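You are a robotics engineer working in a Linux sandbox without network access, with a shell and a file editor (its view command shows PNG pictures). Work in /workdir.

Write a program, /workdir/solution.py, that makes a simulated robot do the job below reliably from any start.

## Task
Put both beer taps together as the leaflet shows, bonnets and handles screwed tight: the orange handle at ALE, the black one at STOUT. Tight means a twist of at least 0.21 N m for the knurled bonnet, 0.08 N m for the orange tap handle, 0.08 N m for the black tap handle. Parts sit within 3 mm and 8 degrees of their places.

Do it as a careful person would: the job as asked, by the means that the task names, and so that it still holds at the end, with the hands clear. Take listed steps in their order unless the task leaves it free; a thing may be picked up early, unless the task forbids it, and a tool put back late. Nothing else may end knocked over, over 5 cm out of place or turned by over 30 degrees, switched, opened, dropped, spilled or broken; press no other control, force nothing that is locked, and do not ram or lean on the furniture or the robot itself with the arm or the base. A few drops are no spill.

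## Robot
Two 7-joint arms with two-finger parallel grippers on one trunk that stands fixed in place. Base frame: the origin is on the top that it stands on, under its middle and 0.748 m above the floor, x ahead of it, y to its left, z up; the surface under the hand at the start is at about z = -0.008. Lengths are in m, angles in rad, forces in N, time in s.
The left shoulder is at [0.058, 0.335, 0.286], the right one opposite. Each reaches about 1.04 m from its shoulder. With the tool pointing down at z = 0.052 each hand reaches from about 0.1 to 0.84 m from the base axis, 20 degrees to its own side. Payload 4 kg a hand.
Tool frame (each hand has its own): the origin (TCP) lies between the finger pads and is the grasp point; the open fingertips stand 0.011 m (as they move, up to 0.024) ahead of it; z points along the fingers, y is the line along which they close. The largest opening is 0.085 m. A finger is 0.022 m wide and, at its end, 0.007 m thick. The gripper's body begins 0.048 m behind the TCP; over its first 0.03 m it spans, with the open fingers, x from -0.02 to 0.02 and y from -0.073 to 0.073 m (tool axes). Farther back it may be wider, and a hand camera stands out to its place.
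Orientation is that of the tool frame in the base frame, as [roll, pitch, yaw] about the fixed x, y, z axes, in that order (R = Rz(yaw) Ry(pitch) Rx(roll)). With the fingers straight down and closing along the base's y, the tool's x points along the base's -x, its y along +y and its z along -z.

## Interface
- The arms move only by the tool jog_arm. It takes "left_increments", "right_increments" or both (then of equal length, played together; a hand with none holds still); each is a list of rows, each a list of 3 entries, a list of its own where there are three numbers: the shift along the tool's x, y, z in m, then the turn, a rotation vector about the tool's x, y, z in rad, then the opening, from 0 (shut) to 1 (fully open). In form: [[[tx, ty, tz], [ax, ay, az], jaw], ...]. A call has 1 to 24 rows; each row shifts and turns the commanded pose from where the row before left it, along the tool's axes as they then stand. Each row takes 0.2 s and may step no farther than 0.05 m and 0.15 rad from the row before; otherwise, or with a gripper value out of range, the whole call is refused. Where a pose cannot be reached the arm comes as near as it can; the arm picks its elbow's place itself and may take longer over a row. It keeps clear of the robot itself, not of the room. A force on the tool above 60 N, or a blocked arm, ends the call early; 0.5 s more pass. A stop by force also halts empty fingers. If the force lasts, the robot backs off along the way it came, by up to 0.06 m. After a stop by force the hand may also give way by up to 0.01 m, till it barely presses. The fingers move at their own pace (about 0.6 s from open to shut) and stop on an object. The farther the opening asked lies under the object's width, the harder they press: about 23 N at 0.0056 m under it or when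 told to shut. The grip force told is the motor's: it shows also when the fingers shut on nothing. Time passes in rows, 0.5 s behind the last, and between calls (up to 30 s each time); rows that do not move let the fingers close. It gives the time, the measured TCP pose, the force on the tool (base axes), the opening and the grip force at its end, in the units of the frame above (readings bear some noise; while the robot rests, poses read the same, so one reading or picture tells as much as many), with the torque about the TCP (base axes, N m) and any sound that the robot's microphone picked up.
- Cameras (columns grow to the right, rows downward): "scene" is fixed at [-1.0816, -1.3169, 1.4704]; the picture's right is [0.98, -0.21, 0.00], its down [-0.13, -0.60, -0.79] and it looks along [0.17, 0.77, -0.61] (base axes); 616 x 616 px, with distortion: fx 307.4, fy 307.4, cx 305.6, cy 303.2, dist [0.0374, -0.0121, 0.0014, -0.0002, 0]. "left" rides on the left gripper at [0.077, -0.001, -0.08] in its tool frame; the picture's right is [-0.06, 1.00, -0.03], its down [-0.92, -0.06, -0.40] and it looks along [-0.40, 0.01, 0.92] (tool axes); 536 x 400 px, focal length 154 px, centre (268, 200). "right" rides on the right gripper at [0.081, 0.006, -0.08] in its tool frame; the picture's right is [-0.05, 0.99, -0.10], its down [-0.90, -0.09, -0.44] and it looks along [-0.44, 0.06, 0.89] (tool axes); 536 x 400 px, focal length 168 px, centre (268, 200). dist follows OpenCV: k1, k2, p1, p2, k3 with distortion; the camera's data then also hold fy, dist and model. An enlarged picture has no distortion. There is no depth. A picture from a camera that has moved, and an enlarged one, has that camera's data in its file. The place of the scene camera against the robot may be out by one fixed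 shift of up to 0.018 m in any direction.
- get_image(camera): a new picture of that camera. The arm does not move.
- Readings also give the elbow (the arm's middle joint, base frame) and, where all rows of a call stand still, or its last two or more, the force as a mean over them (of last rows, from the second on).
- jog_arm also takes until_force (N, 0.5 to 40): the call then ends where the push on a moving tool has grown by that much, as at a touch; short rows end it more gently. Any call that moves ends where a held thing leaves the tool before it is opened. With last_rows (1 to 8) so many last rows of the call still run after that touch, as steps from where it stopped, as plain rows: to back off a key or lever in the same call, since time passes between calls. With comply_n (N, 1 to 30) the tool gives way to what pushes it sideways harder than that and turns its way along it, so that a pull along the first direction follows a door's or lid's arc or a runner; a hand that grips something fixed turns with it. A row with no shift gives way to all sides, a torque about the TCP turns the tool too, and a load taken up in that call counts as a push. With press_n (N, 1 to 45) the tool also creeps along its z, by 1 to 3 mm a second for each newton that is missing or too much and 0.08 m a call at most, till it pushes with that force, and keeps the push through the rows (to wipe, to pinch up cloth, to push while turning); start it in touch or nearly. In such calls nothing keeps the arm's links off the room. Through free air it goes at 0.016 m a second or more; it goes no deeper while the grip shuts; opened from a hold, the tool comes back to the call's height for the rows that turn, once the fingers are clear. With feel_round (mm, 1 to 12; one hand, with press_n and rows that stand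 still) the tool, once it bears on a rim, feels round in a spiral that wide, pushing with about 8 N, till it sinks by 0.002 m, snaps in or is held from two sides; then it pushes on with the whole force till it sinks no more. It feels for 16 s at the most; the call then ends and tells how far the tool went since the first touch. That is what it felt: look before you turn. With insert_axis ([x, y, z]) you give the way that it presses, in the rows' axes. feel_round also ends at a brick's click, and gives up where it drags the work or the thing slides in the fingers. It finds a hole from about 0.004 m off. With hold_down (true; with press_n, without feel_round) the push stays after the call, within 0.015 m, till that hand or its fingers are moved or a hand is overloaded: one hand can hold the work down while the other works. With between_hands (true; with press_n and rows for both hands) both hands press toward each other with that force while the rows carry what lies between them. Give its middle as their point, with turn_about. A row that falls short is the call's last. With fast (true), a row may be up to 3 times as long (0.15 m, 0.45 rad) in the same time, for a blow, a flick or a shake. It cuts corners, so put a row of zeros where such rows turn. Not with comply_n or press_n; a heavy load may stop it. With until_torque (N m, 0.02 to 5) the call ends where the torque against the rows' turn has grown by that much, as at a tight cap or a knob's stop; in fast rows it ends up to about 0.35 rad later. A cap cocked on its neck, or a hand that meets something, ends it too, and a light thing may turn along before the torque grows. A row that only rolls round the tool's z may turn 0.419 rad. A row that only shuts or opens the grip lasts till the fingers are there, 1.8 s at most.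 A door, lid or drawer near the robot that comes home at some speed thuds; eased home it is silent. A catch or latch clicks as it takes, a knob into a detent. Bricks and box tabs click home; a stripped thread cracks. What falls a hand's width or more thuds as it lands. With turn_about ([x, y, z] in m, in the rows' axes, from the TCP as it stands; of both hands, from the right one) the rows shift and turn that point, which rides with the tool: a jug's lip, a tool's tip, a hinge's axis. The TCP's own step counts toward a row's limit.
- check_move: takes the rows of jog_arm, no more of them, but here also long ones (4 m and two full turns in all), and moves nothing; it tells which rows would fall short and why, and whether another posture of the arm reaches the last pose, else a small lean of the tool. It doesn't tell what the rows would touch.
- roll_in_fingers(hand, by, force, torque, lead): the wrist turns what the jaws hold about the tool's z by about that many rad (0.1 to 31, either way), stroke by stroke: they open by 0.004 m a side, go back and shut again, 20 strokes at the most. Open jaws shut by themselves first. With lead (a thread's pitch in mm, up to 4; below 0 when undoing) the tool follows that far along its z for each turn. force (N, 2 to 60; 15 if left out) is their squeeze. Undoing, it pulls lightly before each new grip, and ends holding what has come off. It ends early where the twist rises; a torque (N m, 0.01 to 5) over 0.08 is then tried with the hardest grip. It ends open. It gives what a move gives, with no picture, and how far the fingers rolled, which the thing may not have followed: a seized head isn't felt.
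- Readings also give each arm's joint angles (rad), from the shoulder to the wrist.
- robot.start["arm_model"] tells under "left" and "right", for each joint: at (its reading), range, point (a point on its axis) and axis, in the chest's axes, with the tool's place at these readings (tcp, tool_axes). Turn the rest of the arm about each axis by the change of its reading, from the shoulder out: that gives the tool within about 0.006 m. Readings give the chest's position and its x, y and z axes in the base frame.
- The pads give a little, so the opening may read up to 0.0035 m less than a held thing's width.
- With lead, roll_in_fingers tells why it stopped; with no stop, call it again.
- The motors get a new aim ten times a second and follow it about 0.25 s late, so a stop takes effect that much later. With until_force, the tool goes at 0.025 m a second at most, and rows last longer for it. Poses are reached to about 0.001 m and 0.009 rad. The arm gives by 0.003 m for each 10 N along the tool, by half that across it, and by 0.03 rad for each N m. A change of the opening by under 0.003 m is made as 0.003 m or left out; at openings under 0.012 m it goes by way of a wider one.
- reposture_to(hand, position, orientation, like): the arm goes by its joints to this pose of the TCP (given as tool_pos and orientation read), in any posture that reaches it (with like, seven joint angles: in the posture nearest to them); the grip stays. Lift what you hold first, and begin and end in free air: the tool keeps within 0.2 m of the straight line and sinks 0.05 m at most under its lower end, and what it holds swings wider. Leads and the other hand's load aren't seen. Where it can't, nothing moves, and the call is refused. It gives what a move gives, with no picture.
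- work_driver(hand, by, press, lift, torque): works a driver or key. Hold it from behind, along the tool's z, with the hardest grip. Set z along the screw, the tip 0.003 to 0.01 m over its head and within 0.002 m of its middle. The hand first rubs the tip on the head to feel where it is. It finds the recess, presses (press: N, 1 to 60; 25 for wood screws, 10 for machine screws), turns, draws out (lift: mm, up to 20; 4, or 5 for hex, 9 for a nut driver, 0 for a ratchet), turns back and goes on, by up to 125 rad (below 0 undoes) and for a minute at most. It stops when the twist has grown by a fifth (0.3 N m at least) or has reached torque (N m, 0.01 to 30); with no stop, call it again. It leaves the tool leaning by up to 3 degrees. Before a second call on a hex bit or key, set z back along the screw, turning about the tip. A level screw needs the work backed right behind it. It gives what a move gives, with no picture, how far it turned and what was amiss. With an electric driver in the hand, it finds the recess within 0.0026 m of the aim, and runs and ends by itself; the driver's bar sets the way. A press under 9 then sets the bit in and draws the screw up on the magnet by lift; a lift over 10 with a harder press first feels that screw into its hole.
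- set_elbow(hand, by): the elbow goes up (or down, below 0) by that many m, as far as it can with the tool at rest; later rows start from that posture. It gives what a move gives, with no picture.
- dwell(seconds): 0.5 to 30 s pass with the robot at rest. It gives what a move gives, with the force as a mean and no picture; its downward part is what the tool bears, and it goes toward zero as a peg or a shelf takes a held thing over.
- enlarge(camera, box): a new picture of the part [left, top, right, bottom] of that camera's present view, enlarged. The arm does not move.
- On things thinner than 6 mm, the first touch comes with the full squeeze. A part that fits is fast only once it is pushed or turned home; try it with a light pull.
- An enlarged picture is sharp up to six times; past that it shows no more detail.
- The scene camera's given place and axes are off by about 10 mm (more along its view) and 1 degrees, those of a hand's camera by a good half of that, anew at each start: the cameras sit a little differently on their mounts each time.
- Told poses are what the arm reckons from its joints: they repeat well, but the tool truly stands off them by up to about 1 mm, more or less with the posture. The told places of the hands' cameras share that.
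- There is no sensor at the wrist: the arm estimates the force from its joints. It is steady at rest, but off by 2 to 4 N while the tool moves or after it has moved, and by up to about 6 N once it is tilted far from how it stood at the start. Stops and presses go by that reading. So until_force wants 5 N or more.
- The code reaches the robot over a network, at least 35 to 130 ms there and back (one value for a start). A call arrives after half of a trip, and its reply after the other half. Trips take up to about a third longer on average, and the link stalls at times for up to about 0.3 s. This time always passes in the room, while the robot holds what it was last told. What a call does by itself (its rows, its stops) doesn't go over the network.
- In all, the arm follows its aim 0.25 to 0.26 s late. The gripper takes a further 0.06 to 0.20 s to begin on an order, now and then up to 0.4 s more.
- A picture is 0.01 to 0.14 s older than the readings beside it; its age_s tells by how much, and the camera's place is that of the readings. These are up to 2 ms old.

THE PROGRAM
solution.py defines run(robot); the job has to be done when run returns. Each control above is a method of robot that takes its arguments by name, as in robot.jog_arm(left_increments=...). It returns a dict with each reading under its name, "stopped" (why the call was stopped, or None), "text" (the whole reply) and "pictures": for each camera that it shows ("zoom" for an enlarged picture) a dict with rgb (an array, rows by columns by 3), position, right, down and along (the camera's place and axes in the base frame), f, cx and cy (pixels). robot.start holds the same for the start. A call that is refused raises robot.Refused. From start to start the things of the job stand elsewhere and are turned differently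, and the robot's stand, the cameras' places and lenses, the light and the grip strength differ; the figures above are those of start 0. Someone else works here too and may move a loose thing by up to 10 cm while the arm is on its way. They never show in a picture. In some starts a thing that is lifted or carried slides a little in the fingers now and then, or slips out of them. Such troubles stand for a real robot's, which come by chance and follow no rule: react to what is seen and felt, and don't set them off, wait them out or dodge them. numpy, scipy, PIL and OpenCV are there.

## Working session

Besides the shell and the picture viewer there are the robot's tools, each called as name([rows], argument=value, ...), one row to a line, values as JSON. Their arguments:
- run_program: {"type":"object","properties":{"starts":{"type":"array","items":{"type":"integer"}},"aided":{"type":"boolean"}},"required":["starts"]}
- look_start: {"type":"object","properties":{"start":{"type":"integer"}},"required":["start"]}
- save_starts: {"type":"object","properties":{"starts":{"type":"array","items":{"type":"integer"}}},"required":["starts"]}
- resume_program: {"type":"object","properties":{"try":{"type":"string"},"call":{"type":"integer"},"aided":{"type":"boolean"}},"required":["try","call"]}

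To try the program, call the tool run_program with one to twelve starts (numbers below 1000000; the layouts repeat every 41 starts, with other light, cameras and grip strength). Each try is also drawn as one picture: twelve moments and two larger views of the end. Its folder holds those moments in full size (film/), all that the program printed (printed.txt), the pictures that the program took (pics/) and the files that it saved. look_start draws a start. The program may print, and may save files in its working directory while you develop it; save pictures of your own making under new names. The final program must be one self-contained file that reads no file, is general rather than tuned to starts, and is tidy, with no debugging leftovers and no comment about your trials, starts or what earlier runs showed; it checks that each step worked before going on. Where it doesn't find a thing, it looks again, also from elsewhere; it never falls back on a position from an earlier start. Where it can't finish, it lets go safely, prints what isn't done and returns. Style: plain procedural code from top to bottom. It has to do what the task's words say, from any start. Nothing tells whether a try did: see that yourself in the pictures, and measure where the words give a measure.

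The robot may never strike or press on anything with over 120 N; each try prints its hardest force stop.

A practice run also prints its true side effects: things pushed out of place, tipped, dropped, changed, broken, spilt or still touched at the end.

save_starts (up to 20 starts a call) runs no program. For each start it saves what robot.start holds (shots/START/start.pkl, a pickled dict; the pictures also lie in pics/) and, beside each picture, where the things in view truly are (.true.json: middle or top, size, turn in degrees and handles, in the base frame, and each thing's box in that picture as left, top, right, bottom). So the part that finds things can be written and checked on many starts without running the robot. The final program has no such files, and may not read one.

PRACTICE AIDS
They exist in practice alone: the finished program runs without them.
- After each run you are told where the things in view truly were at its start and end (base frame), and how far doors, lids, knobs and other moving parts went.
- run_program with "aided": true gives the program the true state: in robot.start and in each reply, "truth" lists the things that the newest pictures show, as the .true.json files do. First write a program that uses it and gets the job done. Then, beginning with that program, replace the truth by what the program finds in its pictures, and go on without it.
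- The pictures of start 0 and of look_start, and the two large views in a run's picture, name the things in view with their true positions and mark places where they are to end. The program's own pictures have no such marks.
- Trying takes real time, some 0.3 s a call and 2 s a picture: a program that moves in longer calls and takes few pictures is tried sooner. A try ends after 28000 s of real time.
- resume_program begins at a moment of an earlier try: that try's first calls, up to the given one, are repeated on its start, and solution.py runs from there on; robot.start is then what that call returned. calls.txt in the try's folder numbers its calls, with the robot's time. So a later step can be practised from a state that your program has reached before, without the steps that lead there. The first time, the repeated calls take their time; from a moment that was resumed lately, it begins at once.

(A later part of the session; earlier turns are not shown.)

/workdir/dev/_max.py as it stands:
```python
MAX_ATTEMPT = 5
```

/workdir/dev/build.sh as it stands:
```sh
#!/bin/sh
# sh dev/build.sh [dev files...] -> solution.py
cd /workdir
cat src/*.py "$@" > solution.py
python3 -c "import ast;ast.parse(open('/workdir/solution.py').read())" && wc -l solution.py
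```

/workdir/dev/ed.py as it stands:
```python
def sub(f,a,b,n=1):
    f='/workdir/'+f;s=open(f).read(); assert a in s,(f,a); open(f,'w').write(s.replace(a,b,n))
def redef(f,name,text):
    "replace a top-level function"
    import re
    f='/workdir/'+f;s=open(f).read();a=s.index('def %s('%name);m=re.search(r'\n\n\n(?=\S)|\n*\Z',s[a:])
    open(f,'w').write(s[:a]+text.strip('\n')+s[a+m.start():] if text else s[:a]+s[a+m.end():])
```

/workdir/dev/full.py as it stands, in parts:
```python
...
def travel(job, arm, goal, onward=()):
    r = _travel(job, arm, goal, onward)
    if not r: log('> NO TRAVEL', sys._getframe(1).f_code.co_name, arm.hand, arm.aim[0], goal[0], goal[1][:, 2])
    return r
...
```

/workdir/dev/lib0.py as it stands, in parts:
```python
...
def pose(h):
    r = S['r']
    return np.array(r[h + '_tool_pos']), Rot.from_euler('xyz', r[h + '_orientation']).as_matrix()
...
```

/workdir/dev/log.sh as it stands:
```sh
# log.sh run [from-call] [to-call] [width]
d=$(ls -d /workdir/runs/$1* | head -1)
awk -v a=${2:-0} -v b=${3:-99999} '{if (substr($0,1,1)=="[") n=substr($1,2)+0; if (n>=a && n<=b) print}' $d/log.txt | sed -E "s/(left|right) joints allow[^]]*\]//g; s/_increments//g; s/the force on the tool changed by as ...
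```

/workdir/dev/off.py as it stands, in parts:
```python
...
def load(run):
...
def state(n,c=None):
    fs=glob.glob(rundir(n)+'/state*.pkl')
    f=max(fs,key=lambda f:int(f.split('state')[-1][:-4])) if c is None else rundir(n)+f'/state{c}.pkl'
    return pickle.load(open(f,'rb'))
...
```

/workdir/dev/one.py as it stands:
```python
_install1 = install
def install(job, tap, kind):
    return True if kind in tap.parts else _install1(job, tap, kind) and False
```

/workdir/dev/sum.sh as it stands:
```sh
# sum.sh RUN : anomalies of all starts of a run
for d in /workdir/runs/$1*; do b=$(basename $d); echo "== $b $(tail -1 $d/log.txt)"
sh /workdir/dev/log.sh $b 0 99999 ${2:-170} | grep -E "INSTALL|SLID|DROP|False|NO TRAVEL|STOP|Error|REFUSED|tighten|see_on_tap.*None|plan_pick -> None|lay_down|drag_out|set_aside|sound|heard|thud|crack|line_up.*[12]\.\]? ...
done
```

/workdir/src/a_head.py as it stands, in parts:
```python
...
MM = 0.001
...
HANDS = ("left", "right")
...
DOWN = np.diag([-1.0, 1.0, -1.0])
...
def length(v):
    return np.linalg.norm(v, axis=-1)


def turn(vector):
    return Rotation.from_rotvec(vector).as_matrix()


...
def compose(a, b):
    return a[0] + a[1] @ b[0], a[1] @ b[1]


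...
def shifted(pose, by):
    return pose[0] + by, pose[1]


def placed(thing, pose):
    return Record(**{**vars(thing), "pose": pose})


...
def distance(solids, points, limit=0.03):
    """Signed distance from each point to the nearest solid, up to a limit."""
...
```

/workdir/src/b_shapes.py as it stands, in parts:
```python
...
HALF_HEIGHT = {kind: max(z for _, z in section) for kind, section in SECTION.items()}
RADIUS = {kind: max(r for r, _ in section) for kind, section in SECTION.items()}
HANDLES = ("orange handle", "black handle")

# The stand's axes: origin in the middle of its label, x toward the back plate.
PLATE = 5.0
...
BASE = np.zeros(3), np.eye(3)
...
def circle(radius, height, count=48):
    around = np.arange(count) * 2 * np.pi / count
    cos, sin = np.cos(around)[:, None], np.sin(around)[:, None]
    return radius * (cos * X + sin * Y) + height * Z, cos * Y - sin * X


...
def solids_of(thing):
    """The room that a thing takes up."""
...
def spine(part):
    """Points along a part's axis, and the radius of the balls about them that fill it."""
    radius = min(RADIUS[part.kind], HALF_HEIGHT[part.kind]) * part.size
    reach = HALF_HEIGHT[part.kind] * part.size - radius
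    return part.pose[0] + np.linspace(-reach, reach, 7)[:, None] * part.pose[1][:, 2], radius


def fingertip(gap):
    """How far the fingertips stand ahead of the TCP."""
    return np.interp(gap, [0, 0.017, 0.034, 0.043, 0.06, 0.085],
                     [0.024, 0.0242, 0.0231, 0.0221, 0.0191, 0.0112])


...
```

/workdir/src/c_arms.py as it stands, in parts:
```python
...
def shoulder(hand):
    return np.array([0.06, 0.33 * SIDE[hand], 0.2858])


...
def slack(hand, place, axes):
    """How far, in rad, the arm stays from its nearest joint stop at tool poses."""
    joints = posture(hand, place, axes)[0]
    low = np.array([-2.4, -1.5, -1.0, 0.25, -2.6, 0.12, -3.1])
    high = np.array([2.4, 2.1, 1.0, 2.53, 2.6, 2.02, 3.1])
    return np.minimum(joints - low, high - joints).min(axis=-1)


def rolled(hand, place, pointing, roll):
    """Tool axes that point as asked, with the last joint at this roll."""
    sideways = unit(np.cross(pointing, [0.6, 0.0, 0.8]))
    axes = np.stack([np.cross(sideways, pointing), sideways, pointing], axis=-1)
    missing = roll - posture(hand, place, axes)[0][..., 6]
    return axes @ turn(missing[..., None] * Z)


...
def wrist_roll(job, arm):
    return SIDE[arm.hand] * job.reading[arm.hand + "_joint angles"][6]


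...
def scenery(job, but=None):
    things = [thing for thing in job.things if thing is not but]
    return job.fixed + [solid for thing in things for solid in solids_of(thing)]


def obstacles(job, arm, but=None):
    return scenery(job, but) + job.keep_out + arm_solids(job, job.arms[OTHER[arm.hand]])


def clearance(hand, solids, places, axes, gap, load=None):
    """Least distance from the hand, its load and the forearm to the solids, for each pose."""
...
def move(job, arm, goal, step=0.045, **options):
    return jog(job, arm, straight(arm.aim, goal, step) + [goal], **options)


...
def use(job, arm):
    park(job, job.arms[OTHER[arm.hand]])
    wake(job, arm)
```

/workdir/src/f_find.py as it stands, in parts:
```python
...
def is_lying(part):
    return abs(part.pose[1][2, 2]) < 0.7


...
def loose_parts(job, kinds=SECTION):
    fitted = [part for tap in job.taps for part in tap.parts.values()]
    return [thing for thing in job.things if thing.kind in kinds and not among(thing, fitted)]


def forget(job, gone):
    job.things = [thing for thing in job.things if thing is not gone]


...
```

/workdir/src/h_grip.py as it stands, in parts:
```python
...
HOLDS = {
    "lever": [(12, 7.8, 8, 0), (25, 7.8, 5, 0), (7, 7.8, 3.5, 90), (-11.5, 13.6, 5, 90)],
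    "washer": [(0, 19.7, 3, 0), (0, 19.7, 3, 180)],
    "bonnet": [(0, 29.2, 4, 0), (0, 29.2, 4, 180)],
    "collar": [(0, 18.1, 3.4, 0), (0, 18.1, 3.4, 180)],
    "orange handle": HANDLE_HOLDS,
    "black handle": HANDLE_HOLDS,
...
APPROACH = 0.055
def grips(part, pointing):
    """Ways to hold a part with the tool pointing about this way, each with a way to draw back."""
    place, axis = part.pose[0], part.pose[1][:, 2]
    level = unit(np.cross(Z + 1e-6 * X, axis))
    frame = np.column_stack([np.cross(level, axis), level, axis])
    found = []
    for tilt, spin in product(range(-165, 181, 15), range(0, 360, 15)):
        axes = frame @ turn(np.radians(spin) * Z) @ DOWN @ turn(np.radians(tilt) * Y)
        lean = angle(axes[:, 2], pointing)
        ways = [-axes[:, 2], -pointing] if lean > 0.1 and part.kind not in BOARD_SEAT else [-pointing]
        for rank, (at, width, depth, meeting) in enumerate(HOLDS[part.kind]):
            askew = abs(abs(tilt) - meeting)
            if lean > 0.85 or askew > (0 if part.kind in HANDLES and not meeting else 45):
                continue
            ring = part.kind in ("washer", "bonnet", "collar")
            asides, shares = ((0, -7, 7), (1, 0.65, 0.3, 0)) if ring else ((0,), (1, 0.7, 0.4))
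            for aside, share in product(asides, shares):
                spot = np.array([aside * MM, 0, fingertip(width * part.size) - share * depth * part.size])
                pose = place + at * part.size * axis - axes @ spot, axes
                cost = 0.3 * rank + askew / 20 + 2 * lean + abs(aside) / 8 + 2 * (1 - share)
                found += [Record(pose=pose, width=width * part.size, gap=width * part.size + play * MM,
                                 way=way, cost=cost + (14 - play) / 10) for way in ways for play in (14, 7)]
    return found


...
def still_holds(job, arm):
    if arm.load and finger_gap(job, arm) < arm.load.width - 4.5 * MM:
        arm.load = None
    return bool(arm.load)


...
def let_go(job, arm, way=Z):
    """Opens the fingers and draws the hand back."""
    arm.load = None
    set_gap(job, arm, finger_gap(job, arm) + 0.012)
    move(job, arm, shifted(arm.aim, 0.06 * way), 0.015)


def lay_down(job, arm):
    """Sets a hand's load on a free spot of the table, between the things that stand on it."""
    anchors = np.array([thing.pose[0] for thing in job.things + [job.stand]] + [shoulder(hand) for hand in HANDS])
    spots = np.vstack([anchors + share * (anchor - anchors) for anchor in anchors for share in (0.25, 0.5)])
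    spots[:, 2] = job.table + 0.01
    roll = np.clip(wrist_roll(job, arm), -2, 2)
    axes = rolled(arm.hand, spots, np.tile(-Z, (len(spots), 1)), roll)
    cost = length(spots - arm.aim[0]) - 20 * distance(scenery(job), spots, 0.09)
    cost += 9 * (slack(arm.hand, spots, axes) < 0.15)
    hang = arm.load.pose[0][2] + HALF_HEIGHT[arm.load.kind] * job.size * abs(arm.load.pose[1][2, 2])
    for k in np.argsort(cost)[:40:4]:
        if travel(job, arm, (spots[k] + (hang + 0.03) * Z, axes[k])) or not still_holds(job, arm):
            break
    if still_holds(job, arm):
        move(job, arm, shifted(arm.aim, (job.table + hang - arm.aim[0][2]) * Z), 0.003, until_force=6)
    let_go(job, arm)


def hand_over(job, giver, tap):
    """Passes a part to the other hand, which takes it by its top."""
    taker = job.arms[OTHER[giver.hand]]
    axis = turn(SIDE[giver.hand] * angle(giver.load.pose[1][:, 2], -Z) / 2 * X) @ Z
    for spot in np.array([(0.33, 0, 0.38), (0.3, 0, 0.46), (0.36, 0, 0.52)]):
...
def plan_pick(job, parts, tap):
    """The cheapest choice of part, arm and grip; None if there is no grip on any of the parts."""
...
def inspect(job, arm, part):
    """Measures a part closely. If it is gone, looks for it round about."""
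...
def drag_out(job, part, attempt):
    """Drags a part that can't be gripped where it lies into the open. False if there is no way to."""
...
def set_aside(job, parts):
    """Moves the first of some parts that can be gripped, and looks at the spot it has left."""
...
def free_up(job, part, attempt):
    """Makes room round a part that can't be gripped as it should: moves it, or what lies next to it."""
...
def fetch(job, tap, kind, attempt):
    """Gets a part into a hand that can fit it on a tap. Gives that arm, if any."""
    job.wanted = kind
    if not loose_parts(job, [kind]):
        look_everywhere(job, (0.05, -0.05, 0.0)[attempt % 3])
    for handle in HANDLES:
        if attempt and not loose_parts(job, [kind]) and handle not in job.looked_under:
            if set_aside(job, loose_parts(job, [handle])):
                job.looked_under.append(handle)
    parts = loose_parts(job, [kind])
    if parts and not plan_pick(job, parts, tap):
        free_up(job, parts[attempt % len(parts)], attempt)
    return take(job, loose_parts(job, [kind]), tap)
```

```bash
cd /workdir/dev && cat > e.py <<'E'
from ed import *
sub('src/b_shapes.py','''HANDLES = ("orange handle", "black handle")
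''','''HANDLES = ("orange handle", "black handle")
RINGS = ("washer", "bonnet", "collar")
''')
G='src/h_grip.py'
sub(G,'''    "washer": [(0, 19.7, 3, 0), (0, 19.7, 3, 180)],
    "bonnet": [(0, 29.2, 4, 0), (0, 29.2, 4, 180)],
    "collar": [(0, 18.1, 3.4, 0), (0, 18.1, 3.4, 180)],
''','''    "washer": [(0, 19.7, 3, meeting) for meeting in (0, 180, 90)],
    "bonnet": [(0, 29.2, 4, meeting) for meeting in (0, 180, 90)],
    "collar": [(0, 18.1, 3.4, meeting) for meeting in (0, 180, 90)],
''')
sub(G,'''            ring = part.kind in ("washer", "bonnet", "collar")
            asides, shares = ((0, -7, 7), (1, 0.65, 0.3, 0)) if ring else ((0,), (1, 0.7, 0.4))
''','')
sub(G,'''    found = []
    for tilt, spin in product(range(-165''','''    asides, shares = ((0, -7, 7), (1, 0.65, 0.3, 0)) if part.kind in RINGS else ((0,), (1, 0.7, 0.4))
    found = []
    for tilt, spin in product(range(-165''')
redef(G,'lay_down','''def lay_down(job, arm):
    """Sets a hand's load on a free spot between the things on the table. A ring on edge is tipped flat."""
    anchors = np.array([thing.pose[0] for thing in job.things + [job.stand]] + [shoulder(hand) for hand in HANDS])
    spots = np.vstack([anchors + share * (anchor - anchors) for anchor in anchors for share in (0.25, 0.5)])
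    spots[:, 2] = job.table + 0.01
    spots, rolls = np.repeat(spots, 5, axis=0), np.tile(np.linspace(-2, 2, 5), len(spots))
    tipped = turn(0.8 * Y * (arm.load.kind in RINGS and abs(arm.load.pose[1][2, 2]) < 0.6))
    middle, held = compose((BASE[0], tipped), arm.load.pose)
    hang = middle[2] + HALF_HEIGHT[arm.load.kind] * job.size * abs(held[2, 2])
    places = spots + (hang + 0.03) * Z
    axes = rolled(arm.hand, spots, np.tile(-Z, (len(spots), 1)), rolls) @ tipped
    cost = length(spots - arm.aim[0]) - 20 * distance(scenery(job), spots, 0.09)
    cost += 9 * (slack(arm.hand, places, axes) < 0.15) + 0.1 * np.abs(rolls - wrist_roll(job, arm))
    order = np.argsort(cost)[:300]
    room = clearance(arm.hand, obstacles(job, arm), places[order], axes[order], arm.load.width, arm.load)
    for k in order[room > 0.015][:60:6]:
        if travel(job, arm, (places[k], axes[k])) or not still_holds(job, arm):
            break
    if still_holds(job, arm):
        move(job, arm, shifted(arm.aim, (job.table + hang - arm.aim[0][2]) * Z), 0.003, until_force=6)
    let_go(job, arm)
''')
redef(G,'drags','''def ways_out(job, part, top):
    """The shifts along which a part can slide, those that end where it can be gripped first."""
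    rest = Record(**vars(job))
    forget(rest, part)
    solids, body = scenery(rest), spine(part)[0] - MM * Z
    if part.kind in RINGS:
        body = part.pose[0] + circle(0.8 * RADIUS[part.kind] * part.size, 0, 8)[0] @ part.pose[1].T * [1, 1, 0]
    steps = np.linspace(0.1, 1, 10)[:, None]
    least = min(distance(solids, body).min() - 0.3 * MM, 0.5 * MM)
    shifts = [shift for far in (0.025, 0.05, 0.11) for shift in circle(far, 0, 12)[0]
              if distance(solids, body[:, None] + steps * shift).min() > least]
    column = top + np.array([0.01, 0.04, 0.07])[:, None] * Z
    return sorted(shifts, key=lambda shift: (
        not plan_pick(rest, [placed(part, shifted(part.pose, shift))], None),
        0.2 * length(top + shift - job.stand.pose[0]) - 2 * distance(solids, body + shift, 0.02).min()
        - distance(solids + job.keep_out[1:], column + shift, 0.1).sum()))


def drags(job, part):
    """Ways to drag a part under the shut fingertips, best first: (arm, pose, way in, shift)."""
    if part.kind in RINGS:
        top = part.pose[0] + (RADIUS if is_lying(part) else HALF_HEIGHT)[part.kind] * part.size * Z
    else:
        at, width, _, _ = np.array(HOLDS[part.kind][2]) * part.size
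        top = part.pose[0] + at * part.pose[1][:, 2] + width / 2 * Z
    axes = np.array([turn(lean * way) @ turn(spin * Z) @ DOWN for lean in (0, 0.25, 0.5, 0.75, 1)
                     for way in circle(1, 0, 12 if lean else 1)[0] for spin in np.arange(12) * np.pi / 6])
    tips = np.clip(-8 * axes[:, 2], -1, 1) * [0.01, 0.006, 0] + fingertip(0) * Z
    places = top - np.einsum("nij,nj->ni", axes, tips)
    arms = sorted(job.arms.values(), key=lambda arm: length(top - shoulder(arm.hand)))
    solids, steps = scenery(job, part) + job.keep_out[:2], np.linspace(0.2, 1, 5)
    for shift, arm, upright in product(ways_out(job, part, top)[:16], arms, (True, False)):
        ways = np.tile(Z, (len(axes), 1)) if upright else -axes[..., 2]
        free = np.arange(len(axes))
        for offset in [0 * ways] + [step * by for step in steps for by in (APPROACH * ways, shift + 0 * ways)]:
            moved = places[free] + offset[free], axes[free]
            if len(free):
                free = free[(slack(arm.hand, *moved) > 0.08) & (clearance(arm.hand, solids, *moved, 0) > 1.5 * MM)]
        yield from ((arm, (places[k], axes[k]), ways[k], shift) for k in free[:1])
''')
E
python3 e.py && cat > q1.py <<'E'
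from off import *
for r,kind in (('034_start47','lever'),('029_start47','lever'),('036_start77','collar'),('029_start45','collar'),('029_start46','lever'),('029_start48','washer'),('029_start63','washer')):
    job=state(r);p=loose_parts(job,[kind])[0];t0=time.time()
    print(r,bool(plan_pick(job,[p],None)),[(a.hand,(s*1000).round()[:2],pose[1][:,2].round(1)) for a,pose,w,s in islice(drags(job,p),0,5,4)],round(time.time()-t0))
E
python3 q1.py; cd /workdir;  sh dev/build.sh dev/spy.py dev/_state.py dev/full.py dev/one.py dev/_max.py
```

```text
034_start47 False [('right', array([13., 22.]), array([ 0.,  0., -1.])), ('right', array([22., 12.]), array([ 0.,  0., -1.]))] 12
029_start47 False [('right', array([13., 22.]), array([ 0.,  0., -1.])), ('right', array([ 22., -13.]), array([-0.1,  0.2, -1. ]))] 16
036_start77 False [('right', array([-55.,  95.]), array([ 0.,  0., -1.])), ('right', array([-43.,  25.]), array([ 0.,  0., -1.]))] 27
029_start45 False [('left', array([-50.,   0.]), array([ 0.7, -0. , -0.7])), ('left', array([-43., -25.]), array([ 0.7, -0. , -0.7]))] 163
029_start46 False [('right', array([-110.,    0.]), array([-0.2,  0.1, -1. ])), ('right', array([-95., -55.]), array([-0.2,  0. , -1. ]))] 11
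029_start48 False [('right', array([-110.,    0.]), array([ 0.5, -0. , -0.9])), ('right', array([-50.,   0.]), array([ 0.5, -0. , -0.9]))] 84
029_start63 False [('left', array([55., 95.]), array([-0. , -0.5, -0.9])), ('left', array([-95.,  55.]), array([-0.4, -0.7, -0.5]))] 37
2004 solution.py
```

```bash
cd /workdir/dev && cat > e.py <<'E'
from ed import *
G='src/h_grip.py'
sub(G,'''    return sorted(shifts, key=lambda shift: (
        not plan_pick(rest, [placed(part, shifted(part.pose, shift))], None),
        0.2 * length(top + shift - job.stand.pose[0]) - 2 * distance(solids, body + shift, 0.02).min()
        - distance(solids + job.keep_out[1:], column + shift, 0.1).sum()))
''','''    shifts.sort(key=lambda shift: 0.2 * length(top + shift - job.stand.pose[0]) + length(shift)
                - 2 * distance(solids, body + shift, 0.02).min()
                - distance(solids + job.keep_out[1:], column + shift, 0.1).sum())
    yield from (shift for shift in shifts if plan_pick(rest, [placed(part, shifted(part.pose, shift))], None))
    yield from shifts[:12]
''')
sub(G,'''    for shift, arm, upright in product(ways_out(job, part, top)[:16], arms, (True, False)):
        ways = np.tile(Z, (len(axes), 1)) if upright else -axes[..., 2]
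        free = np.arange(len(axes))
        for offset in [0 * ways] + [step * by for step in steps for by in (APPROACH * ways, shift + 0 * ways)]:
            moved = places[free] + offset[free], axes[free]
            if len(free):
                free = free[(slack(arm.hand, *moved) > 0.08) & (clearance(arm.hand, solids, *moved, 0) > 1.5 * MM)]
        yield from ((arm, (places[k], axes[k]), ways[k], shift) for k in free[:1])
''','''    for shift in ways_out(job, part, top):
        for arm, ways in product(arms, (0 * places + Z, -axes[..., 2])):
            free = np.arange(len(axes))
            for offset in [0 * ways] + [step * by for step in steps for by in (APPROACH * ways, shift + 0 * ways)]:
                moved = places[free] + offset[free], axes[free]
                if len(free):
                    roomy = clearance(arm.hand, solids, *moved, 0) > 1.5 * MM
                    free = free[roomy & (slack(arm.hand, *moved) > 0.08)]
            yield from ((arm, (places[k], axes[k]), ways[k], shift) for k in free[:1])
''')
E
python3 e.py && python3 q1.py; cd /workdir;  sh dev/build.sh dev/spy.py dev/_state.py dev/full.py dev/one.py dev/_max.py
```

```text
034_start47 False [('right', array([13., 22.]), array([ 0.,  0., -1.])), ('right', array([22., 12.]), array([ 0.,  0., -1.]))] 2
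029_start47 False [('right', array([13., 22.]), array([ 0.,  0., -1.])), ('right', array([ 22., -13.]), array([-0.1,  0.2, -1. ]))] 4
036_start77 False [('right', array([-43.,  25.]), array([ 0.,  0., -1.])), ('right', array([-50.,   0.]), array([ 0.,  0., -1.]))] 4
029_start45 False [('left', array([-50.,   0.]), array([ 0.7, -0. , -0.7])), ('left', array([-43., -25.]), array([ 0.7, -0. , -0.7]))] 66
029_start46 False [('right', array([-13., -22.]), array([ 0.,  0., -1.])), ('right', array([-22., -12.]), array([ 0.,  0., -1.]))] 4
029_start48 False [('right', array([-50.,   0.]), array([ 0.5, -0. , -0.9])), ('right', array([-110.,    0.]), array([ 0.5, -0. , -0.9]))] 24
029_start63 False [('left', array([55., 95.]), array([-0. , -0.5, -0.9])), ('left', array([-25.,  43.]), array([-0. , -0.5, -0.9]))] 5
2006 solution.py
```

resume_program(try="029_start47", call=183)

```text
start 47: the program ran to its end; ended at 526 s after 178 calls; force stops 0; side effects: none; picture: runs/037_start47/film.png
truly, at the start (base frame, m): tap lever middle [0.303, 0.216, 0.03], turned 80.0 degrees; bearing washer middle [0.241, 0.237, 0.021], turned 82.0 degrees; brass collar middle [0.115, 0.074, -0.004], turned -7.0 degrees; tap lever middle [0.336, -0.288, 0.03], turned 81.0 degrees; bearing washer middle [0.274, -0.268, 0.021], turned -96.0 degrees; brass collar middle [0.199, -0.437, -0.004], turned 179.0 degrees; knurled bonnet middle [0.283, 0.289, 0.0], turned -60.0 degrees; orange tap handle middle [0.423, -0.381, 0.004], turned 174.0 degrees; knurled bonnet middle [0.273, -0.218, 0.0], turned -115.0 degrees; black tap handle middle [0.35, 0.104, 0.013], turned -83.0 degrees; tap leaflet middle [0.54, -0.081, 0.124], turned -88.0 degrees; drying board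 middle [0.263, 0.173, 0.007], turned -100.0 degrees; drying board middle [0.297, -0.331, 0.007], turned -99.0 degrees
truly, at the end (base frame, m): tap lever middle [0.231, -0.019, 0.091], turned 95.0 degrees; bearing washer middle [0.241, 0.237, 0.021], turned 82.0 degrees; tap lever middle [0.24, -0.143, 0.091], turned 94.0 degrees; bearing washer middle [0.274, -0.268, 0.021], turned -96.0 degrees; knurled bonnet middle [0.283, 0.289, 0.0], turned -60.0 degrees; orange tap handle middle [0.423, -0.381, 0.004], turned 174.0 degrees; knurled bonnet middle [0.273, -0.218, 0.0], turned -115.0 degrees; black tap handle middle [0.35, 0.104, 0.013], turned -83.0 degrees; drying board middle [0.263, 0.173, 0.007], turned -100.0 degrees
Not done at ALE: washer, bonnet, collar, handle.
Not done at STOUT: washer, bonnet, collar, handle.
```

resume_program(try="029_start77", call=948)

```text
start 77: the program ran to its end; ended at 1595 s after 113 calls; force stops 0; side effects: none; picture: runs/038_start77/film.png
truly, at the start (base frame, m): tap lever middle [0.232, -0.386, 0.025], turned -94.0 degrees; bearing washer middle [0.287, -0.399, 0.017], turned -103.0 degrees; brass collar middle [0.419, -0.119, -0.004], turned -164.0 degrees; tap lever middle [0.367, 0.124, 0.025], turned -78.0 degrees; bearing washer middle [0.423, 0.126, 0.017], turned -72.0 degrees; brass collar middle [0.367, -0.257, -0.004], turned 54.0 degrees; knurled bonnet middle [0.19, 0.264, -0.001], turned 141.0 degrees; orange tap handle middle [0.202, -0.349, 0.017], turned 109.0 degrees; knurled bonnet middle [0.155, -0.248, -0.001], turned -17.0 degrees; black tap handle middle [0.306, -0.257, 0.013], turned 54.0 degrees; drying board middle [0.263, -0.347, 0.005], turned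 86.0 degrees; tap leaflet middle [0.605, -0.053, 0.119], turned -106.0 degrees; drying board middle [0.386, 0.17, 0.005], turned 102.0 degrees
truly, at the end (base frame, m): tap lever middle [0.296, -0.078, 0.078], turned 87.0 degrees; brass collar middle [0.295, -0.078, 0.087], turned -131.0 degrees; brass collar middle [0.303, 0.03, 0.087], turned 73.0 degrees; knurled bonnet middle [0.296, -0.078, 0.074], turned -14.0 degrees; orange tap handle middle [0.202, -0.349, 0.017], turned 109.0 degrees; knurled bonnet middle [0.302, 0.029, 0.074], turned -97.0 degrees; black tap handle middle [0.306, -0.256, 0.013], turned 54.0 degrees; drying board middle [0.263, -0.346, 0.005], turned 86.0 degrees
Not done at ALE: handle.
Not done at STOUT: handle.
```

```bash
cd /workdir; for r in 037 038; do sh dev/sum.sh $r; done
```

```text
== 037_start47 [361 526 cpu64] CHECKPOINT 361 end
  #INSTALL STOUT
[183 0] > plan_pick -> None 
[193 273] > plan_pick -> None 
[217 301] > drag_out <lever p [362.6 -63.9 -3.4] z [-0.386 0.92 -0.07 ] score 0.62 seen 4.1> 0 -> True 
[217 301] > plan_pick -> None 
[223 316] > plan_pick -> None 
[247 340] > drag_out <lever p [370.1 -47.2 -3.6] z [-0.421 0.903 -0.084] score 0.64 seen 6.3> 1 -> True 
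[247 340] > plan_pick -> None 
[274 401] > lay_down right -> None 
[280 403] > NO TRAVEL <genexpr> right [0.1165 0.1562 0.2243] [-0.0196 0.1574 0.2243] [ 0. 0. -1.]
[312 444] > set_aside [1] -> True 

== 038_start77 [1061 1595 cpu48] CHECKPOINT 1061 end
  #INSTALL STOUT
[989 1456] > plan_pick -> None 
[1000 1502] > plan_pick -> None 
[1027 1538] > drag_out <collar p [481.5 -98.8 -0.4] z [-0.595 0.803 -0.037] score 0.44 seen 3.6> 0 -> True 
```

```bash
cd /workdir/dev && cat > e.py <<'E'
from ed import *
G='src/h_grip.py'
redef(G,'free_up','''def free_up(job, part, tap, attempt):
    """Makes room round a part that can't be gripped as it should: moves it, or what lies next to it."""
    arm = min(job.arms.values(), key=lambda arm: abs(length(part.pose[0] - shoulder(arm.hand)) - 0.35))
    use(job, arm)
    if not inspect(job, arm, part) or plan_pick(job, [part], tap):
        return
    if plan_pick(job, [part], None) or not drag_out(job, part, attempt):
        apart = [(distance(solids_of(other), part.pose[0], 0.06), other) for other in loose_parts(job)]
        set_aside(job, [other for far, other in sorted(apart, key=lambda pair: pair[0]) if far < 0.06])
''')
sub(G,'free_up(job, parts[attempt % len(parts)], attempt)','free_up(job, parts[attempt % len(parts)], tap, attempt)')
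E
python3 e.py; cd /workdir; sh dev/build.sh dev/spy.py dev/full.py
```

```text
2002 solution.py
```

run_program(starts=[4,5,6,7,9,10,11,12,13,14,15,16])

```text
start 4: the program ran to its end; ended at 1159 s after 647 calls; force stops 0; side effects: none; picture: runs/039_start4/film.png
truly, at the start (base frame, m): tap lever middle [0.352, 0.292, 0.025], turned -47.0 degrees; bearing washer middle [0.308, 0.256, 0.017], turned 122.0 degrees; brass collar middle [0.282, 0.029, 0.0], turned -162.0 degrees; tap lever middle [0.306, -0.183, 0.025], turned 112.0 degrees; bearing washer middle [0.251, -0.196, 0.017], turned -51.0 degrees; brass collar middle [0.415, -0.212, -0.005], turned 17.0 degrees; knurled bonnet middle [0.358, 0.228, 0.015], turned 152.0 degrees; orange tap handle middle [0.369, -0.321, 0.011], turned -28.0 degrees; knurled bonnet middle [0.277, -0.298, 0.015], turned -67.0 degrees; black tap handle middle [0.448, 0.2, 0.013], turned -13.0 degrees; tap leaflet middle [0.549, -0.059, 0.115], turned -81.0 degrees; drying board middle [0.364, 0.243, 0.004], turned -42.0 degrees; drying board middle [0.296, -0.232, 0.004], turned -68.0 degrees
truly, at the end (base frame, m): tap lever middle [0.322, -0.018, 0.078], turned -91.0 degrees; bearing washer middle [0.316, 0.091, 0.076], turned 84.0 degrees; brass collar middle [0.322, -0.018, 0.086], turned -110.0 degrees; tap lever middle [0.316, 0.09, 0.078], turned 89.0 degrees; bearing washer middle [0.322, -0.017, 0.076], turned -24.0 degrees; brass collar middle [0.317, 0.09, 0.086], turned 20.0 degrees; knurled bonnet middle [0.317, 0.09, 0.074], turned 81.0 degrees; orange tap handle middle [0.316, 0.09, 0.141], turned -146.0 degrees; knurled bonnet middle [0.321, -0.018, 0.074],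 turned -89.0 degrees; black tap handle middle [0.322, -0.017, 0.141], turned 126.0 degrees; drying board middle [0.295, -0.232, 0.004], turned -67.0 degrees; tap leaflet middle [0.549, -0.059, 0.115], turned -81.0 degrees
ALE is put together.
STOUT is put together.

start 5: the program ran to its end; ended at 1250 s after 642 calls; force stops 0; side effects: none; picture: runs/039_start5/film.png
truly, at the start (base frame, m): tap lever middle [0.339, 0.38, 0.028], turned 111.0 degrees; bearing washer middle [0.278, 0.367, 0.019], turned 94.0 degrees; brass collar middle [0.272, 0.222, -0.005], turned 35.0 degrees; tap lever middle [0.321, -0.155, 0.028], turned 103.0 degrees; bearing washer middle [0.259, -0.159, 0.019], turned -92.0 degrees; brass collar middle [0.207, -0.035, -0.005], turned -36.0 degrees; knurled bonnet middle [0.157, 0.309, -0.001], turned 6.0 degrees; orange tap handle middle [0.289, -0.335, 0.002], turned -98.0 degrees; knurled bonnet middle [0.23, -0.27, -0.001], turned -55.0 degrees; black tap handle middle [0.367, 0.281, 0.021], turned 55.0 degrees; tap leaflet middle [0.579, 0.0, 0.124], turned -72.0 degrees; drying board middle [0.327, 0.326, 0.005], turned -69.0 degrees; drying board middle [0.302, -0.207, 0.005], turned -77.0 degrees
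truly, at the end (base frame, m): tap lever middle [0.316, -0.011, 0.087], turned 91.0 degrees; bearing washer middle [0.316, -0.011, 0.085], turned 34.0 degrees; brass collar middle [0.305, 0.108, 0.097], turned 19.0 degrees; tap lever middle [0.305, 0.108, 0.087], turned 91.0 degrees; bearing washer middle [0.305, 0.108, 0.085], turned -67.0 degrees; brass collar middle [0.316, -0.011, 0.097], turned -41.0 degrees; knurled bonnet middle [0.316, -0.011, 0.083], turned 167.0 degrees; orange tap handle middle [0.305, 0.108, 0.157], turned 93.0 degrees; knurled bonnet middle [0.305, 0.108, 0.083], turned -45.0 degrees; black tap handle middle [0.316, -0.011, 0.157], turned 123.0 degrees; drying board middle [0.302, -0.207, 0.005], turned -77.0 degrees
ALE is put together.
STOUT is put together.

start 6: the program ran to its end; ended at 1250 s after 616 calls; force stops 0; side effects: none; picture: runs/039_start6/film.png
truly, at the start (base frame, m): tap lever middle [0.303, 0.216, 0.03], turned 80.0 degrees; bearing washer middle [0.241, 0.237, 0.021], turned 82.0 degrees; brass collar middle [0.115, 0.074, -0.004], turned -7.0 degrees; tap lever middle [0.336, -0.288, 0.03], turned 81.0 degrees; bearing washer middle [0.274, -0.268, 0.021], turned -96.0 degrees; brass collar middle [0.199, -0.437, -0.004], turned 179.0 degrees; knurled bonnet middle [0.283, 0.289, 0.0], turned -60.0 degrees; orange tap handle middle [0.423, -0.381, 0.004], turned 174.0 degrees; knurled bonnet middle [0.273, -0.218, 0.0], turned -115.0 degrees; black tap handle middle [0.35, 0.104, 0.013], turned -83.0 degrees; tap leaflet middle [0.54, -0.081, 0.124], turned -88.0 degrees; drying board middle [0.297, -0.331, 0.007], turned -99.0 degrees; drying board middle [0.263, 0.173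, 0.007], turned -100.0 degrees
truly, at the end (base frame, m): tap lever middle [0.241, -0.142, 0.091], turned 90.0 degrees; bearing washer middle [0.241, -0.143, 0.09], turned 52.0 degrees; brass collar middle [0.232, -0.018, 0.102], turned -30.0 degrees; tap lever middle [0.232, -0.019, 0.091], turned 90.0 degrees; bearing washer middle [0.233, -0.018, 0.09], turned -87.0 degrees; brass collar middle [0.241, -0.143, 0.102], turned -124.0 degrees; knurled bonnet middle [0.232, -0.019, 0.087], turned 36.0 degrees; orange tap handle middle [0.232, -0.019, 0.164], turned 179.0 degrees; knurled bonnet middle [0.241, -0.142, 0.087], turned 51.0 degrees; black tap handle middle [0.241, -0.143, 0.164], turned -143.0 degrees; tap leaflet middle [0.54, -0.081, 0.124], turned -88.0 degrees; drying board middle [0.297, -0.331, 0.007], turned -99.0 degrees
ALE is put together.
STOUT is put together.

start 7: the program ran to its end; ended at 1323 s after 699 calls; force stops 0; side effects: none; picture: runs/039_start7/film.png
truly, at the start (base frame, m): tap lever middle [0.27, 0.297, 0.034], turned -75.0 degrees; bearing washer middle [0.207, 0.295, 0.025], turned 101.0 degrees; brass collar middle [0.187, -0.044, 0.001], turned 89.0 degrees; tap lever middle [0.323, -0.213, 0.034], turned 95.0 degrees; bearing washer middle [0.261, -0.209, 0.025], turned 84.0 degrees; brass collar middle [0.39, -0.247, 0.001], turned -54.0 degrees; orange tap handle middle [0.245, -0.397, 0.008], turned -101.0 degrees; knurled bonnet middle [0.193, -0.335, 0.004], turned -119.0 degrees; black tap handle middle [0.411, 0.149, 0.008], turned -96.0 degrees; tap leaflet middle [0.603, -0.112, 0.134], turned -87.0 degrees; drying board middle [0.297, -0.262, 0.011], turned -85.0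 degrees; drying board middle [0.248, 0.246, 0.011], turned -79.0 degrees
truly, at the end (base frame, m): tap lever middle [0.307, -0.072, 0.092], turned -100.0 degrees; bearing washer middle [0.307, -0.072, 0.091], turned 48.0 degrees; brass collar middle [0.307, -0.072, 0.102], turned 106.0 degrees; tap lever middle [0.319, 0.046, 0.092], turned 80.0 degrees; bearing washer middle [0.32, 0.046, 0.091], turned 112.0 degrees; brass collar middle [0.32, 0.046, 0.102], turned -31.0 degrees; knurled bonnet middle [0.307, -0.072, 0.088], turned 142.0 degrees; orange tap handle middle [0.319, 0.046, 0.162], turned -167.0 degrees; knurled bonnet middle [0.32, 0.046, 0.088], turned 165.0 degrees; black tap handle middle [0.307, -0.072, 0.162], turned 50.0 degrees; drying board middle [0.297, -0.262, 0.011], turned -85.0 degrees; tap leaflet middle [0.603, -0.112, 0.134], turned -87.0 degrees
ALE is put together.
STOUT is put together.

start 9: the program ran to its end; ended at 1210 s after 589 calls; force stops 0; side effects: none; picture: runs/039_start9/film.png
truly, at the start (base frame, m): tap lever middle [0.252, 0.222, 0.036], turned 88.0 degrees; bearing washer middle [0.191, 0.235, 0.027], turned 70.0 degrees; brass collar middle [0.243, 0.338, 0.003], turned -93.0 degrees; tap lever middle [0.339, -0.227, 0.036], turned 80.0 degrees; bearing washer middle [0.281, -0.207, 0.027], turned 74.0 degrees; brass collar middle [0.375, -0.096, 0.003], turned 122.0 degrees; knurled bonnet middle [0.175, 0.192, 0.025], turned -28.0 degrees; orange tap handle middle [0.383, -0.407, 0.01], turned -4.0 degrees; knurled bonnet middle [0.197, -0.355, 0.007], turned 162.0 degrees; black tap handle middle [0.376, 0.155, 0.011], turned 60.0 degrees; tap leaflet middle [0.565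, -0.048, 0.135], turned -82.0 degrees; drying board middle [0.302, -0.267, 0.014], turned -100.0 degrees; drying board middle [0.22, 0.178, 0.014], turned -92.0 degrees
truly, at the end (base frame, m): tap lever middle [0.272, -0.098, 0.094], turned 90.0 degrees; bearing washer middle [0.265, 0.019, 0.092], turned 34.0 degrees; brass collar middle [0.272, -0.098, 0.103], turned -119.0 degrees; tap lever middle [0.265, 0.019, 0.094], turned 90.0 degrees; bearing washer middle [0.272, -0.098, 0.092], turned 87.0 degrees; brass collar middle [0.265, 0.019, 0.103], turned 154.0 degrees; knurled bonnet middle [0.265, 0.019, 0.09], turned -1.0 degrees; orange tap handle middle [0.265, 0.019, 0.163], turned -144.0 degrees; knurled bonnet middle [0.272, -0.098, 0.09], turned 158.0 degrees; black tap handle middle [0.272, -0.098, 0.163], turned 127.0 degrees; drying board middle [0.302, -0.267, 0.014], turned -100.0 degrees; tap leaflet middle [0.565, -0.048, 0.135], turned -82.0 degrees
ALE is put together.
STOUT is put together.

start 10: the program ran to its end; ended at 1286 s after 647 calls; force stops 0; side effects: none; picture: runs/039_start10/film.png
truly, at the start (base frame, m): tap lever middle [0.303, 0.174, 0.034], turned 98.0 degrees; bearing washer middle [0.247, 0.176, 0.026], turned -71.0 degrees; brass collar middle [0.382, 0.274, 0.004], turned -47.0 degrees; tap lever middle [0.257, -0.319, 0.034], turned -100.0 degrees; bearing washer middle [0.203, -0.302, 0.026], turned 88.0 degrees; brass collar middle [0.317, -0.256, 0.004], turned -175.0 degrees; knurled bonnet middle [0.157, 0.238, 0.008], turned -121.0 degrees; orange tap handle middle [0.253, -0.38, 0.028], turned 113.0 degrees; knurled bonnet middle [0.234, -0.215, 0.008], turned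 177.0 degrees; black tap handle middle [0.32, 0.113, 0.065], turned -177.0 degrees; tap leaflet middle [0.553, 0.004, 0.13], turned -92.0 degrees; drying board middle [0.281, 0.129, 0.014], turned -82.0 degrees
truly, at the end (base frame, m): tap lever middle [0.254, -0.015, 0.087], turned 80.0 degrees; bearing washer middle [0.254, -0.015, 0.086], turned -93.0 degrees; brass collar middle [0.254, -0.015, 0.096], turned -102.0 degrees; tap lever middle [0.242, -0.123, 0.087], turned -100.0 degrees; bearing washer middle [0.242, -0.123, 0.086], turned 98.0 degrees; brass collar middle [0.242, -0.123, 0.096], turned 178.0 degrees; knurled bonnet middle [0.242, -0.123, 0.084], turned 130.0 degrees; orange tap handle middle [0.254, -0.015, 0.151], turned -58.0 degrees; knurled bonnet middle [0.254, -0.015, 0.084], turned 94.0 degrees; black tap handle middle [0.242, -0.123, 0.151], turned -2.0 degrees; drying board middle [0.223, -0.357, 0.014], turned -98.0 degrees; tap leaflet middle [0.553, 0.004, 0.13], turned -92.0 degrees
ALE is put together.
STOUT is put together.

start 11: the program ran to its end; ended at 1272 s after 678 calls; force stops 0; side effects: none; picture: runs/039_start11/film.png
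truly, at the start (base frame, m): tap lever middle [0.325, 0.304, 0.029], turned 59.0 degrees; bearing washer middle [0.281, 0.342, 0.021], turned 60.0 degrees; brass collar middle [0.164, 0.322, -0.002], turned -58.0 degrees; tap lever middle [0.391, -0.138, 0.029], turned 94.0 degrees; bearing washer middle [0.332, -0.134, 0.021], turned -89.0 degrees; brass collar middle [0.188, -0.113, -0.002], turned -161.0 degrees; knurled bonnet middle [0.224, 0.24, 0.019], turned -29.0 degrees; orange tap handle middle [0.414, -0.326, 0.005], turned -6.0 degrees; knurled bonnet middle [0.237, -0.279, 0.001], turned 178.0 degrees; black tap handle middle [0.331, 0.169, 0.005], turned 104.0 degrees; tap leaflet middle [0.607, 0.108, 0.136], turned -79.0 degrees; drying board middle [0.366, -0.185, 0.008], turned -85.0 degrees; drying board middle [0.278, 0.281, 0.008], turned -121.0 degrees
truly, at the end (base frame, m): tap lever middle [0.308, -0.033, 0.084], turned -87.0 degrees; bearing washer middle [0.308, -0.033, 0.083], turned 3.0 degrees; brass collar middle [0.308, -0.033, 0.093], turned -112.0 degrees; tap lever middle [0.296, 0.078, 0.084], turned 93.0 degrees; bearing washer middle [0.295, 0.078, 0.083], turned -68.0 degrees; brass collar middle [0.296, 0.078, 0.093], turned -111.0 degrees; knurled bonnet middle [0.295, 0.078, 0.08], turned 128.0 degrees; orange tap handle middle [0.296, 0.078, 0.15], turned -97.0 degrees; knurled bonnet middle [0.308, -0.033, 0.08], turned -39.0 degrees; black tap handle middle [0.308, -0.033, 0.15], turned -35.0 degrees; drying board middle [0.366, -0.185, 0.008], turned -85.0 degrees
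ALE is put together.
STOUT is put together.

start 12: the program ran to its end; ended at 695 s after 449 calls; force stops 0; side effects: none; picture: runs/039_start12/film.png
truly, at the start (base frame, m): tap lever middle [0.304, 0.372, 0.029], turned 83.0 degrees; bearing washer middle [0.246, 0.388, 0.021], turned 67.0 degrees; brass collar middle [0.264, 0.016, 0.003], turned 149.0 degrees; tap lever middle [0.43, -0.187, 0.029], turned 82.0 degrees; bearing washer middle [0.373, -0.169, 0.021], turned 81.0 degrees; brass collar middle [0.405, -0.113, -0.002], turned 35.0 degrees; knurled bonnet middle [0.208, 0.168, 0.001], turned 53.0 degrees; orange tap handle middle [0.425, -0.362, 0.013], turned -141.0 degrees; knurled bonnet middle [0.23, -0.198, 0.001], turned 83.0 degrees; black tap handle middle [0.275, 0.204, 0.004], turned -43.0 degrees; tap leaflet middle [0.612, 0.132, 0.116], turned -79.0 degrees; drying board middle [0.394, -0.227, 0.008], turned -98.0 degrees; drying board middle [0.269, 0.331, 0.008], turned -97.0 degrees
truly, at the end (base frame, m): tap lever middle [0.301, -0.01, 0.085], turned -83.0 degrees; bearing washer middle [0.301, -0.01, 0.084], turned 0.0 degrees; brass collar middle [0.264, 0.016, 0.003], turned 149.0 degrees; tap lever middle [0.288, 0.103, 0.085], turned 97.0 degrees; bearing washer middle [0.288, 0.103, 0.084], turned 122.0 degrees; brass collar middle [0.405, -0.113, -0.002], turned 35.0 degrees; knurled bonnet middle [0.286, 0.103, 0.103], turned -166.0 degrees; orange tap handle middle [0.425, -0.362, 0.013], turned -141.0 degrees; knurled bonnet middle [0.287, 0.103, 0.086], turned -85.0 degrees; black tap handle middle [0.275, 0.204, 0.004], turned -45.0 degrees; tap leaflet middle [0.612, 0.132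, 0.116], turned -79.0 degrees; drying board middle [0.269, 0.331, 0.008], turned -97.0 degrees; drying board middle [0.394, -0.227, 0.008], turned -98.0 degrees
Refused: row 1 steps farther than a row can; nothing moved

start 13: the program ran to its end; ended at 1637 s after 1078 calls; force stops 0; side effects: none; picture: runs/039_start13/film.png
truly, at the start (base frame, m): tap lever middle [0.308, 0.244, 0.026], turned 97.0 degrees; bearing washer middle [0.251, 0.247, 0.018], turned 108.0 degrees; brass collar middle [0.219, 0.127, -0.004], turned -20.0 degrees; tap lever middle [0.41, -0.205, 0.026], turned 100.0 degrees; bearing washer middle [0.353, -0.205, 0.018], turned -93.0 degrees; brass collar middle [0.228, -0.303, -0.004], turned 123.0 degrees; knurled bonnet middle [0.333, 0.15, 0.016], turned 33.0 degrees; orange tap handle middle [0.437, -0.388, 0.002], turned -57.0 degrees; knurled bonnet middle [0.344, -0.311, 0.016], turned 71.0 degrees; black tap handle middle [0.423, 0.107, 0.002], turned 26.0 degrees; drying board middle [0.389, -0.252, 0.005], turned -80.0 degrees; tap leaflet middle [0.618, -0.063, 0.128], turned -84.0 degrees; drying board middle [0.285, 0.199, 0.005], turned -83.0 degrees
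truly, at the end (base frame, m): 
RuntimeError: too many attempts

start 14: the program ran to its end; ended at 1239 s after 588 calls; force stops 0; side effects: none; picture: runs/039_start14/film.png
truly, at the start (base frame, m): tap lever middle [0.344, 0.337, 0.029], turned 91.0 degrees; bearing washer middle [0.288, 0.351, 0.021], turned -88.0 degrees; brass collar middle [0.147, -0.06, -0.002], turned -123.0 degrees; tap lever middle [0.283, -0.165, 0.029], turned 87.0 degrees; bearing washer middle [0.227, -0.152, 0.021], turned -84.0 degrees; brass collar middle [0.276, -0.216, 0.015], turned -124.0 degrees; knurled bonnet middle [0.158, 0.315, 0.002], turned 5.0 degrees; orange tap handle middle [0.285, -0.331, 0.013], turned -152.0 degrees; knurled bonnet middle [0.151, -0.294, 0.002], turned 72.0 degrees; black tap handle middle [0.384, 0.154, 0.005], turned 128.0 degrees; tap leaflet middle [0.533, 0.145, 0.131], turned -84.0 degrees; drying board middle [0.313, 0.297, 0.008], turned -94.0 degrees; drying board middle [0.252, -0.206, 0.008], turned -93.0 degrees
truly, at the end (base frame, m): tap lever middle [0.237, -0.001, 0.083], turned 84.0 degrees; bearing washer middle [0.237, -0.002, 0.082], turned -158.0 degrees; brass collar middle [0.241, 0.11, 0.092], turned -70.0 degrees; tap lever middle [0.241, 0.11, 0.083], turned 84.0 degrees; bearing washer middle [0.241, 0.11, 0.082], turned -56.0 degrees; brass collar middle [0.237, -0.001, 0.092], turned -101.0 degrees; knurled bonnet middle [0.237, -0.001, 0.08], turned 21.0 degrees; orange tap handle middle [0.241, 0.11, 0.148], turned 117.0 degrees; knurled bonnet middle [0.241, 0.11, 0.08], turned -68.0 degrees; black tap handle middle [0.237, -0.001, 0.148], turned 73.0 degrees; drying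 board middle [0.252, -0.206, 0.008], turned -93.0 degrees
ALE is put together.
STOUT is put together.

start 15: the program ran to its end; ended at 1353 s after 666 calls; force stops 0; side effects: none; picture: runs/039_start15/film.png
truly, at the start (base frame, m): tap lever middle [0.343, -0.224, 0.034], turned -65.0 degrees; bearing washer middle [0.399, -0.209, 0.026], turned 125.0 degrees; brass collar middle [0.414, 0.035, 0.003], turned -43.0 degrees; tap lever middle [0.312, 0.246, 0.034], turned -85.0 degrees; bearing washer middle [0.369, 0.241, 0.026], turned -80.0 degrees; brass collar middle [0.341, 0.297, 0.02], turned -100.0 degrees; knurled bonnet middle [0.188, 0.255, 0.007], turned -151.0 degrees; orange tap handle middle [0.353, -0.374, 0.01], turned -159.0 degrees; knurled bonnet middle [0.269, -0.324, 0.007], turned 72.0 degrees; black tap handle middle [0.312, 0.178, 0.01], turned -56.0 degrees; tap leaflet middle [0.592, 0.076, 0.135], turned -101.0 degrees; drying board middle [0.336, 0.291, 0.013], turned 95.0 degrees; drying board middle [0.351, -0.174, 0.013], turned 115.0 degrees
truly, at the end (base frame, m): tap lever middle [0.318, -0.023, 0.087], turned -90.0 degrees; bearing washer middle [0.311, 0.086, 0.086], turned 161.0 degrees; brass collar middle [0.311, 0.086, 0.096], turned 7.0 degrees; tap lever middle [0.311, 0.086, 0.087], turned -90.0 degrees; bearing washer middle [0.318, -0.023, 0.086], turned -123.0 degrees; brass collar middle [0.318, -0.023, 0.096], turned -177.0 degrees; knurled bonnet middle [0.311, 0.086, 0.084], turned -173.0 degrees; orange tap handle middle [0.311, 0.086, 0.151], turned 149.0 degrees; knurled bonnet middle [0.318, -0.023, 0.084], turned 134.0 degrees; black tap handle middle [0.318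, -0.023, 0.151], turned -30.0 degrees; drying board middle [0.336, 0.291, 0.013], turned 95.0 degrees; tap leaflet middle [0.592, 0.076, 0.135], turned -101.0 degrees
ALE is put together.
STOUT is put together.

start 16: the program ran to its end; ended at 1113 s after 591 calls; force stops 0; side effects: none; picture: runs/039_start16/film.png
truly, at the start (base frame, m): tap lever middle [0.276, 0.262, 0.033], turned 63.0 degrees; brass collar middle [0.415, -0.056, 0.003], turned -129.0 degrees; tap lever middle [0.357, -0.25, 0.033], turned 110.0 degrees; bearing washer middle [0.301, -0.26, 0.025], turned 97.0 degrees; brass collar middle [0.213, -0.154, 0.003], turned 109.0 degrees; orange tap handle middle [0.329, -0.439, 0.009], turned -55.0 degrees; black tap handle middle [0.189, 0.098, 0.01], turned -120.0 degrees; tap leaflet middle [0.588, -0.109, 0.131], turned -100.0 degrees; drying board middle [0.345, -0.3, 0.012], turned -70.0 degrees; drying board middle [0.231, 0.237, 0.012], turned -117.0 degrees
truly, at the end (base frame, m): tap lever middle [0.294, -0.092, 0.087], turned 80.0 degrees; bearing washer middle [0.308, 0.018, 0.086], turned 38.0 degrees; brass collar middle [0.307, 0.017, 0.096], turned -139.0 degrees; tap lever middle [0.307, 0.017, 0.087], turned 80.0 degrees; bearing washer middle [0.295, -0.092, 0.086], turned 126.0 degrees; brass collar middle [0.294, -0.092, 0.096], turned 134.0 degrees; knurled bonnet middle [0.295, -0.092, 0.084], turned -100.0 degrees; orange tap handle middle [0.307, 0.017, 0.152], turned -84.0 degrees; knurled bonnet middle [0.307, 0.017, 0.084], turned -75.0 degrees; black tap handle middle [0.294, -0.092, 0.152], turned -67.0 degrees; drying board middle [0.231, 0.237, 0.012], turned -117.0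 degrees
ALE is put together.
STOUT is put together.
```

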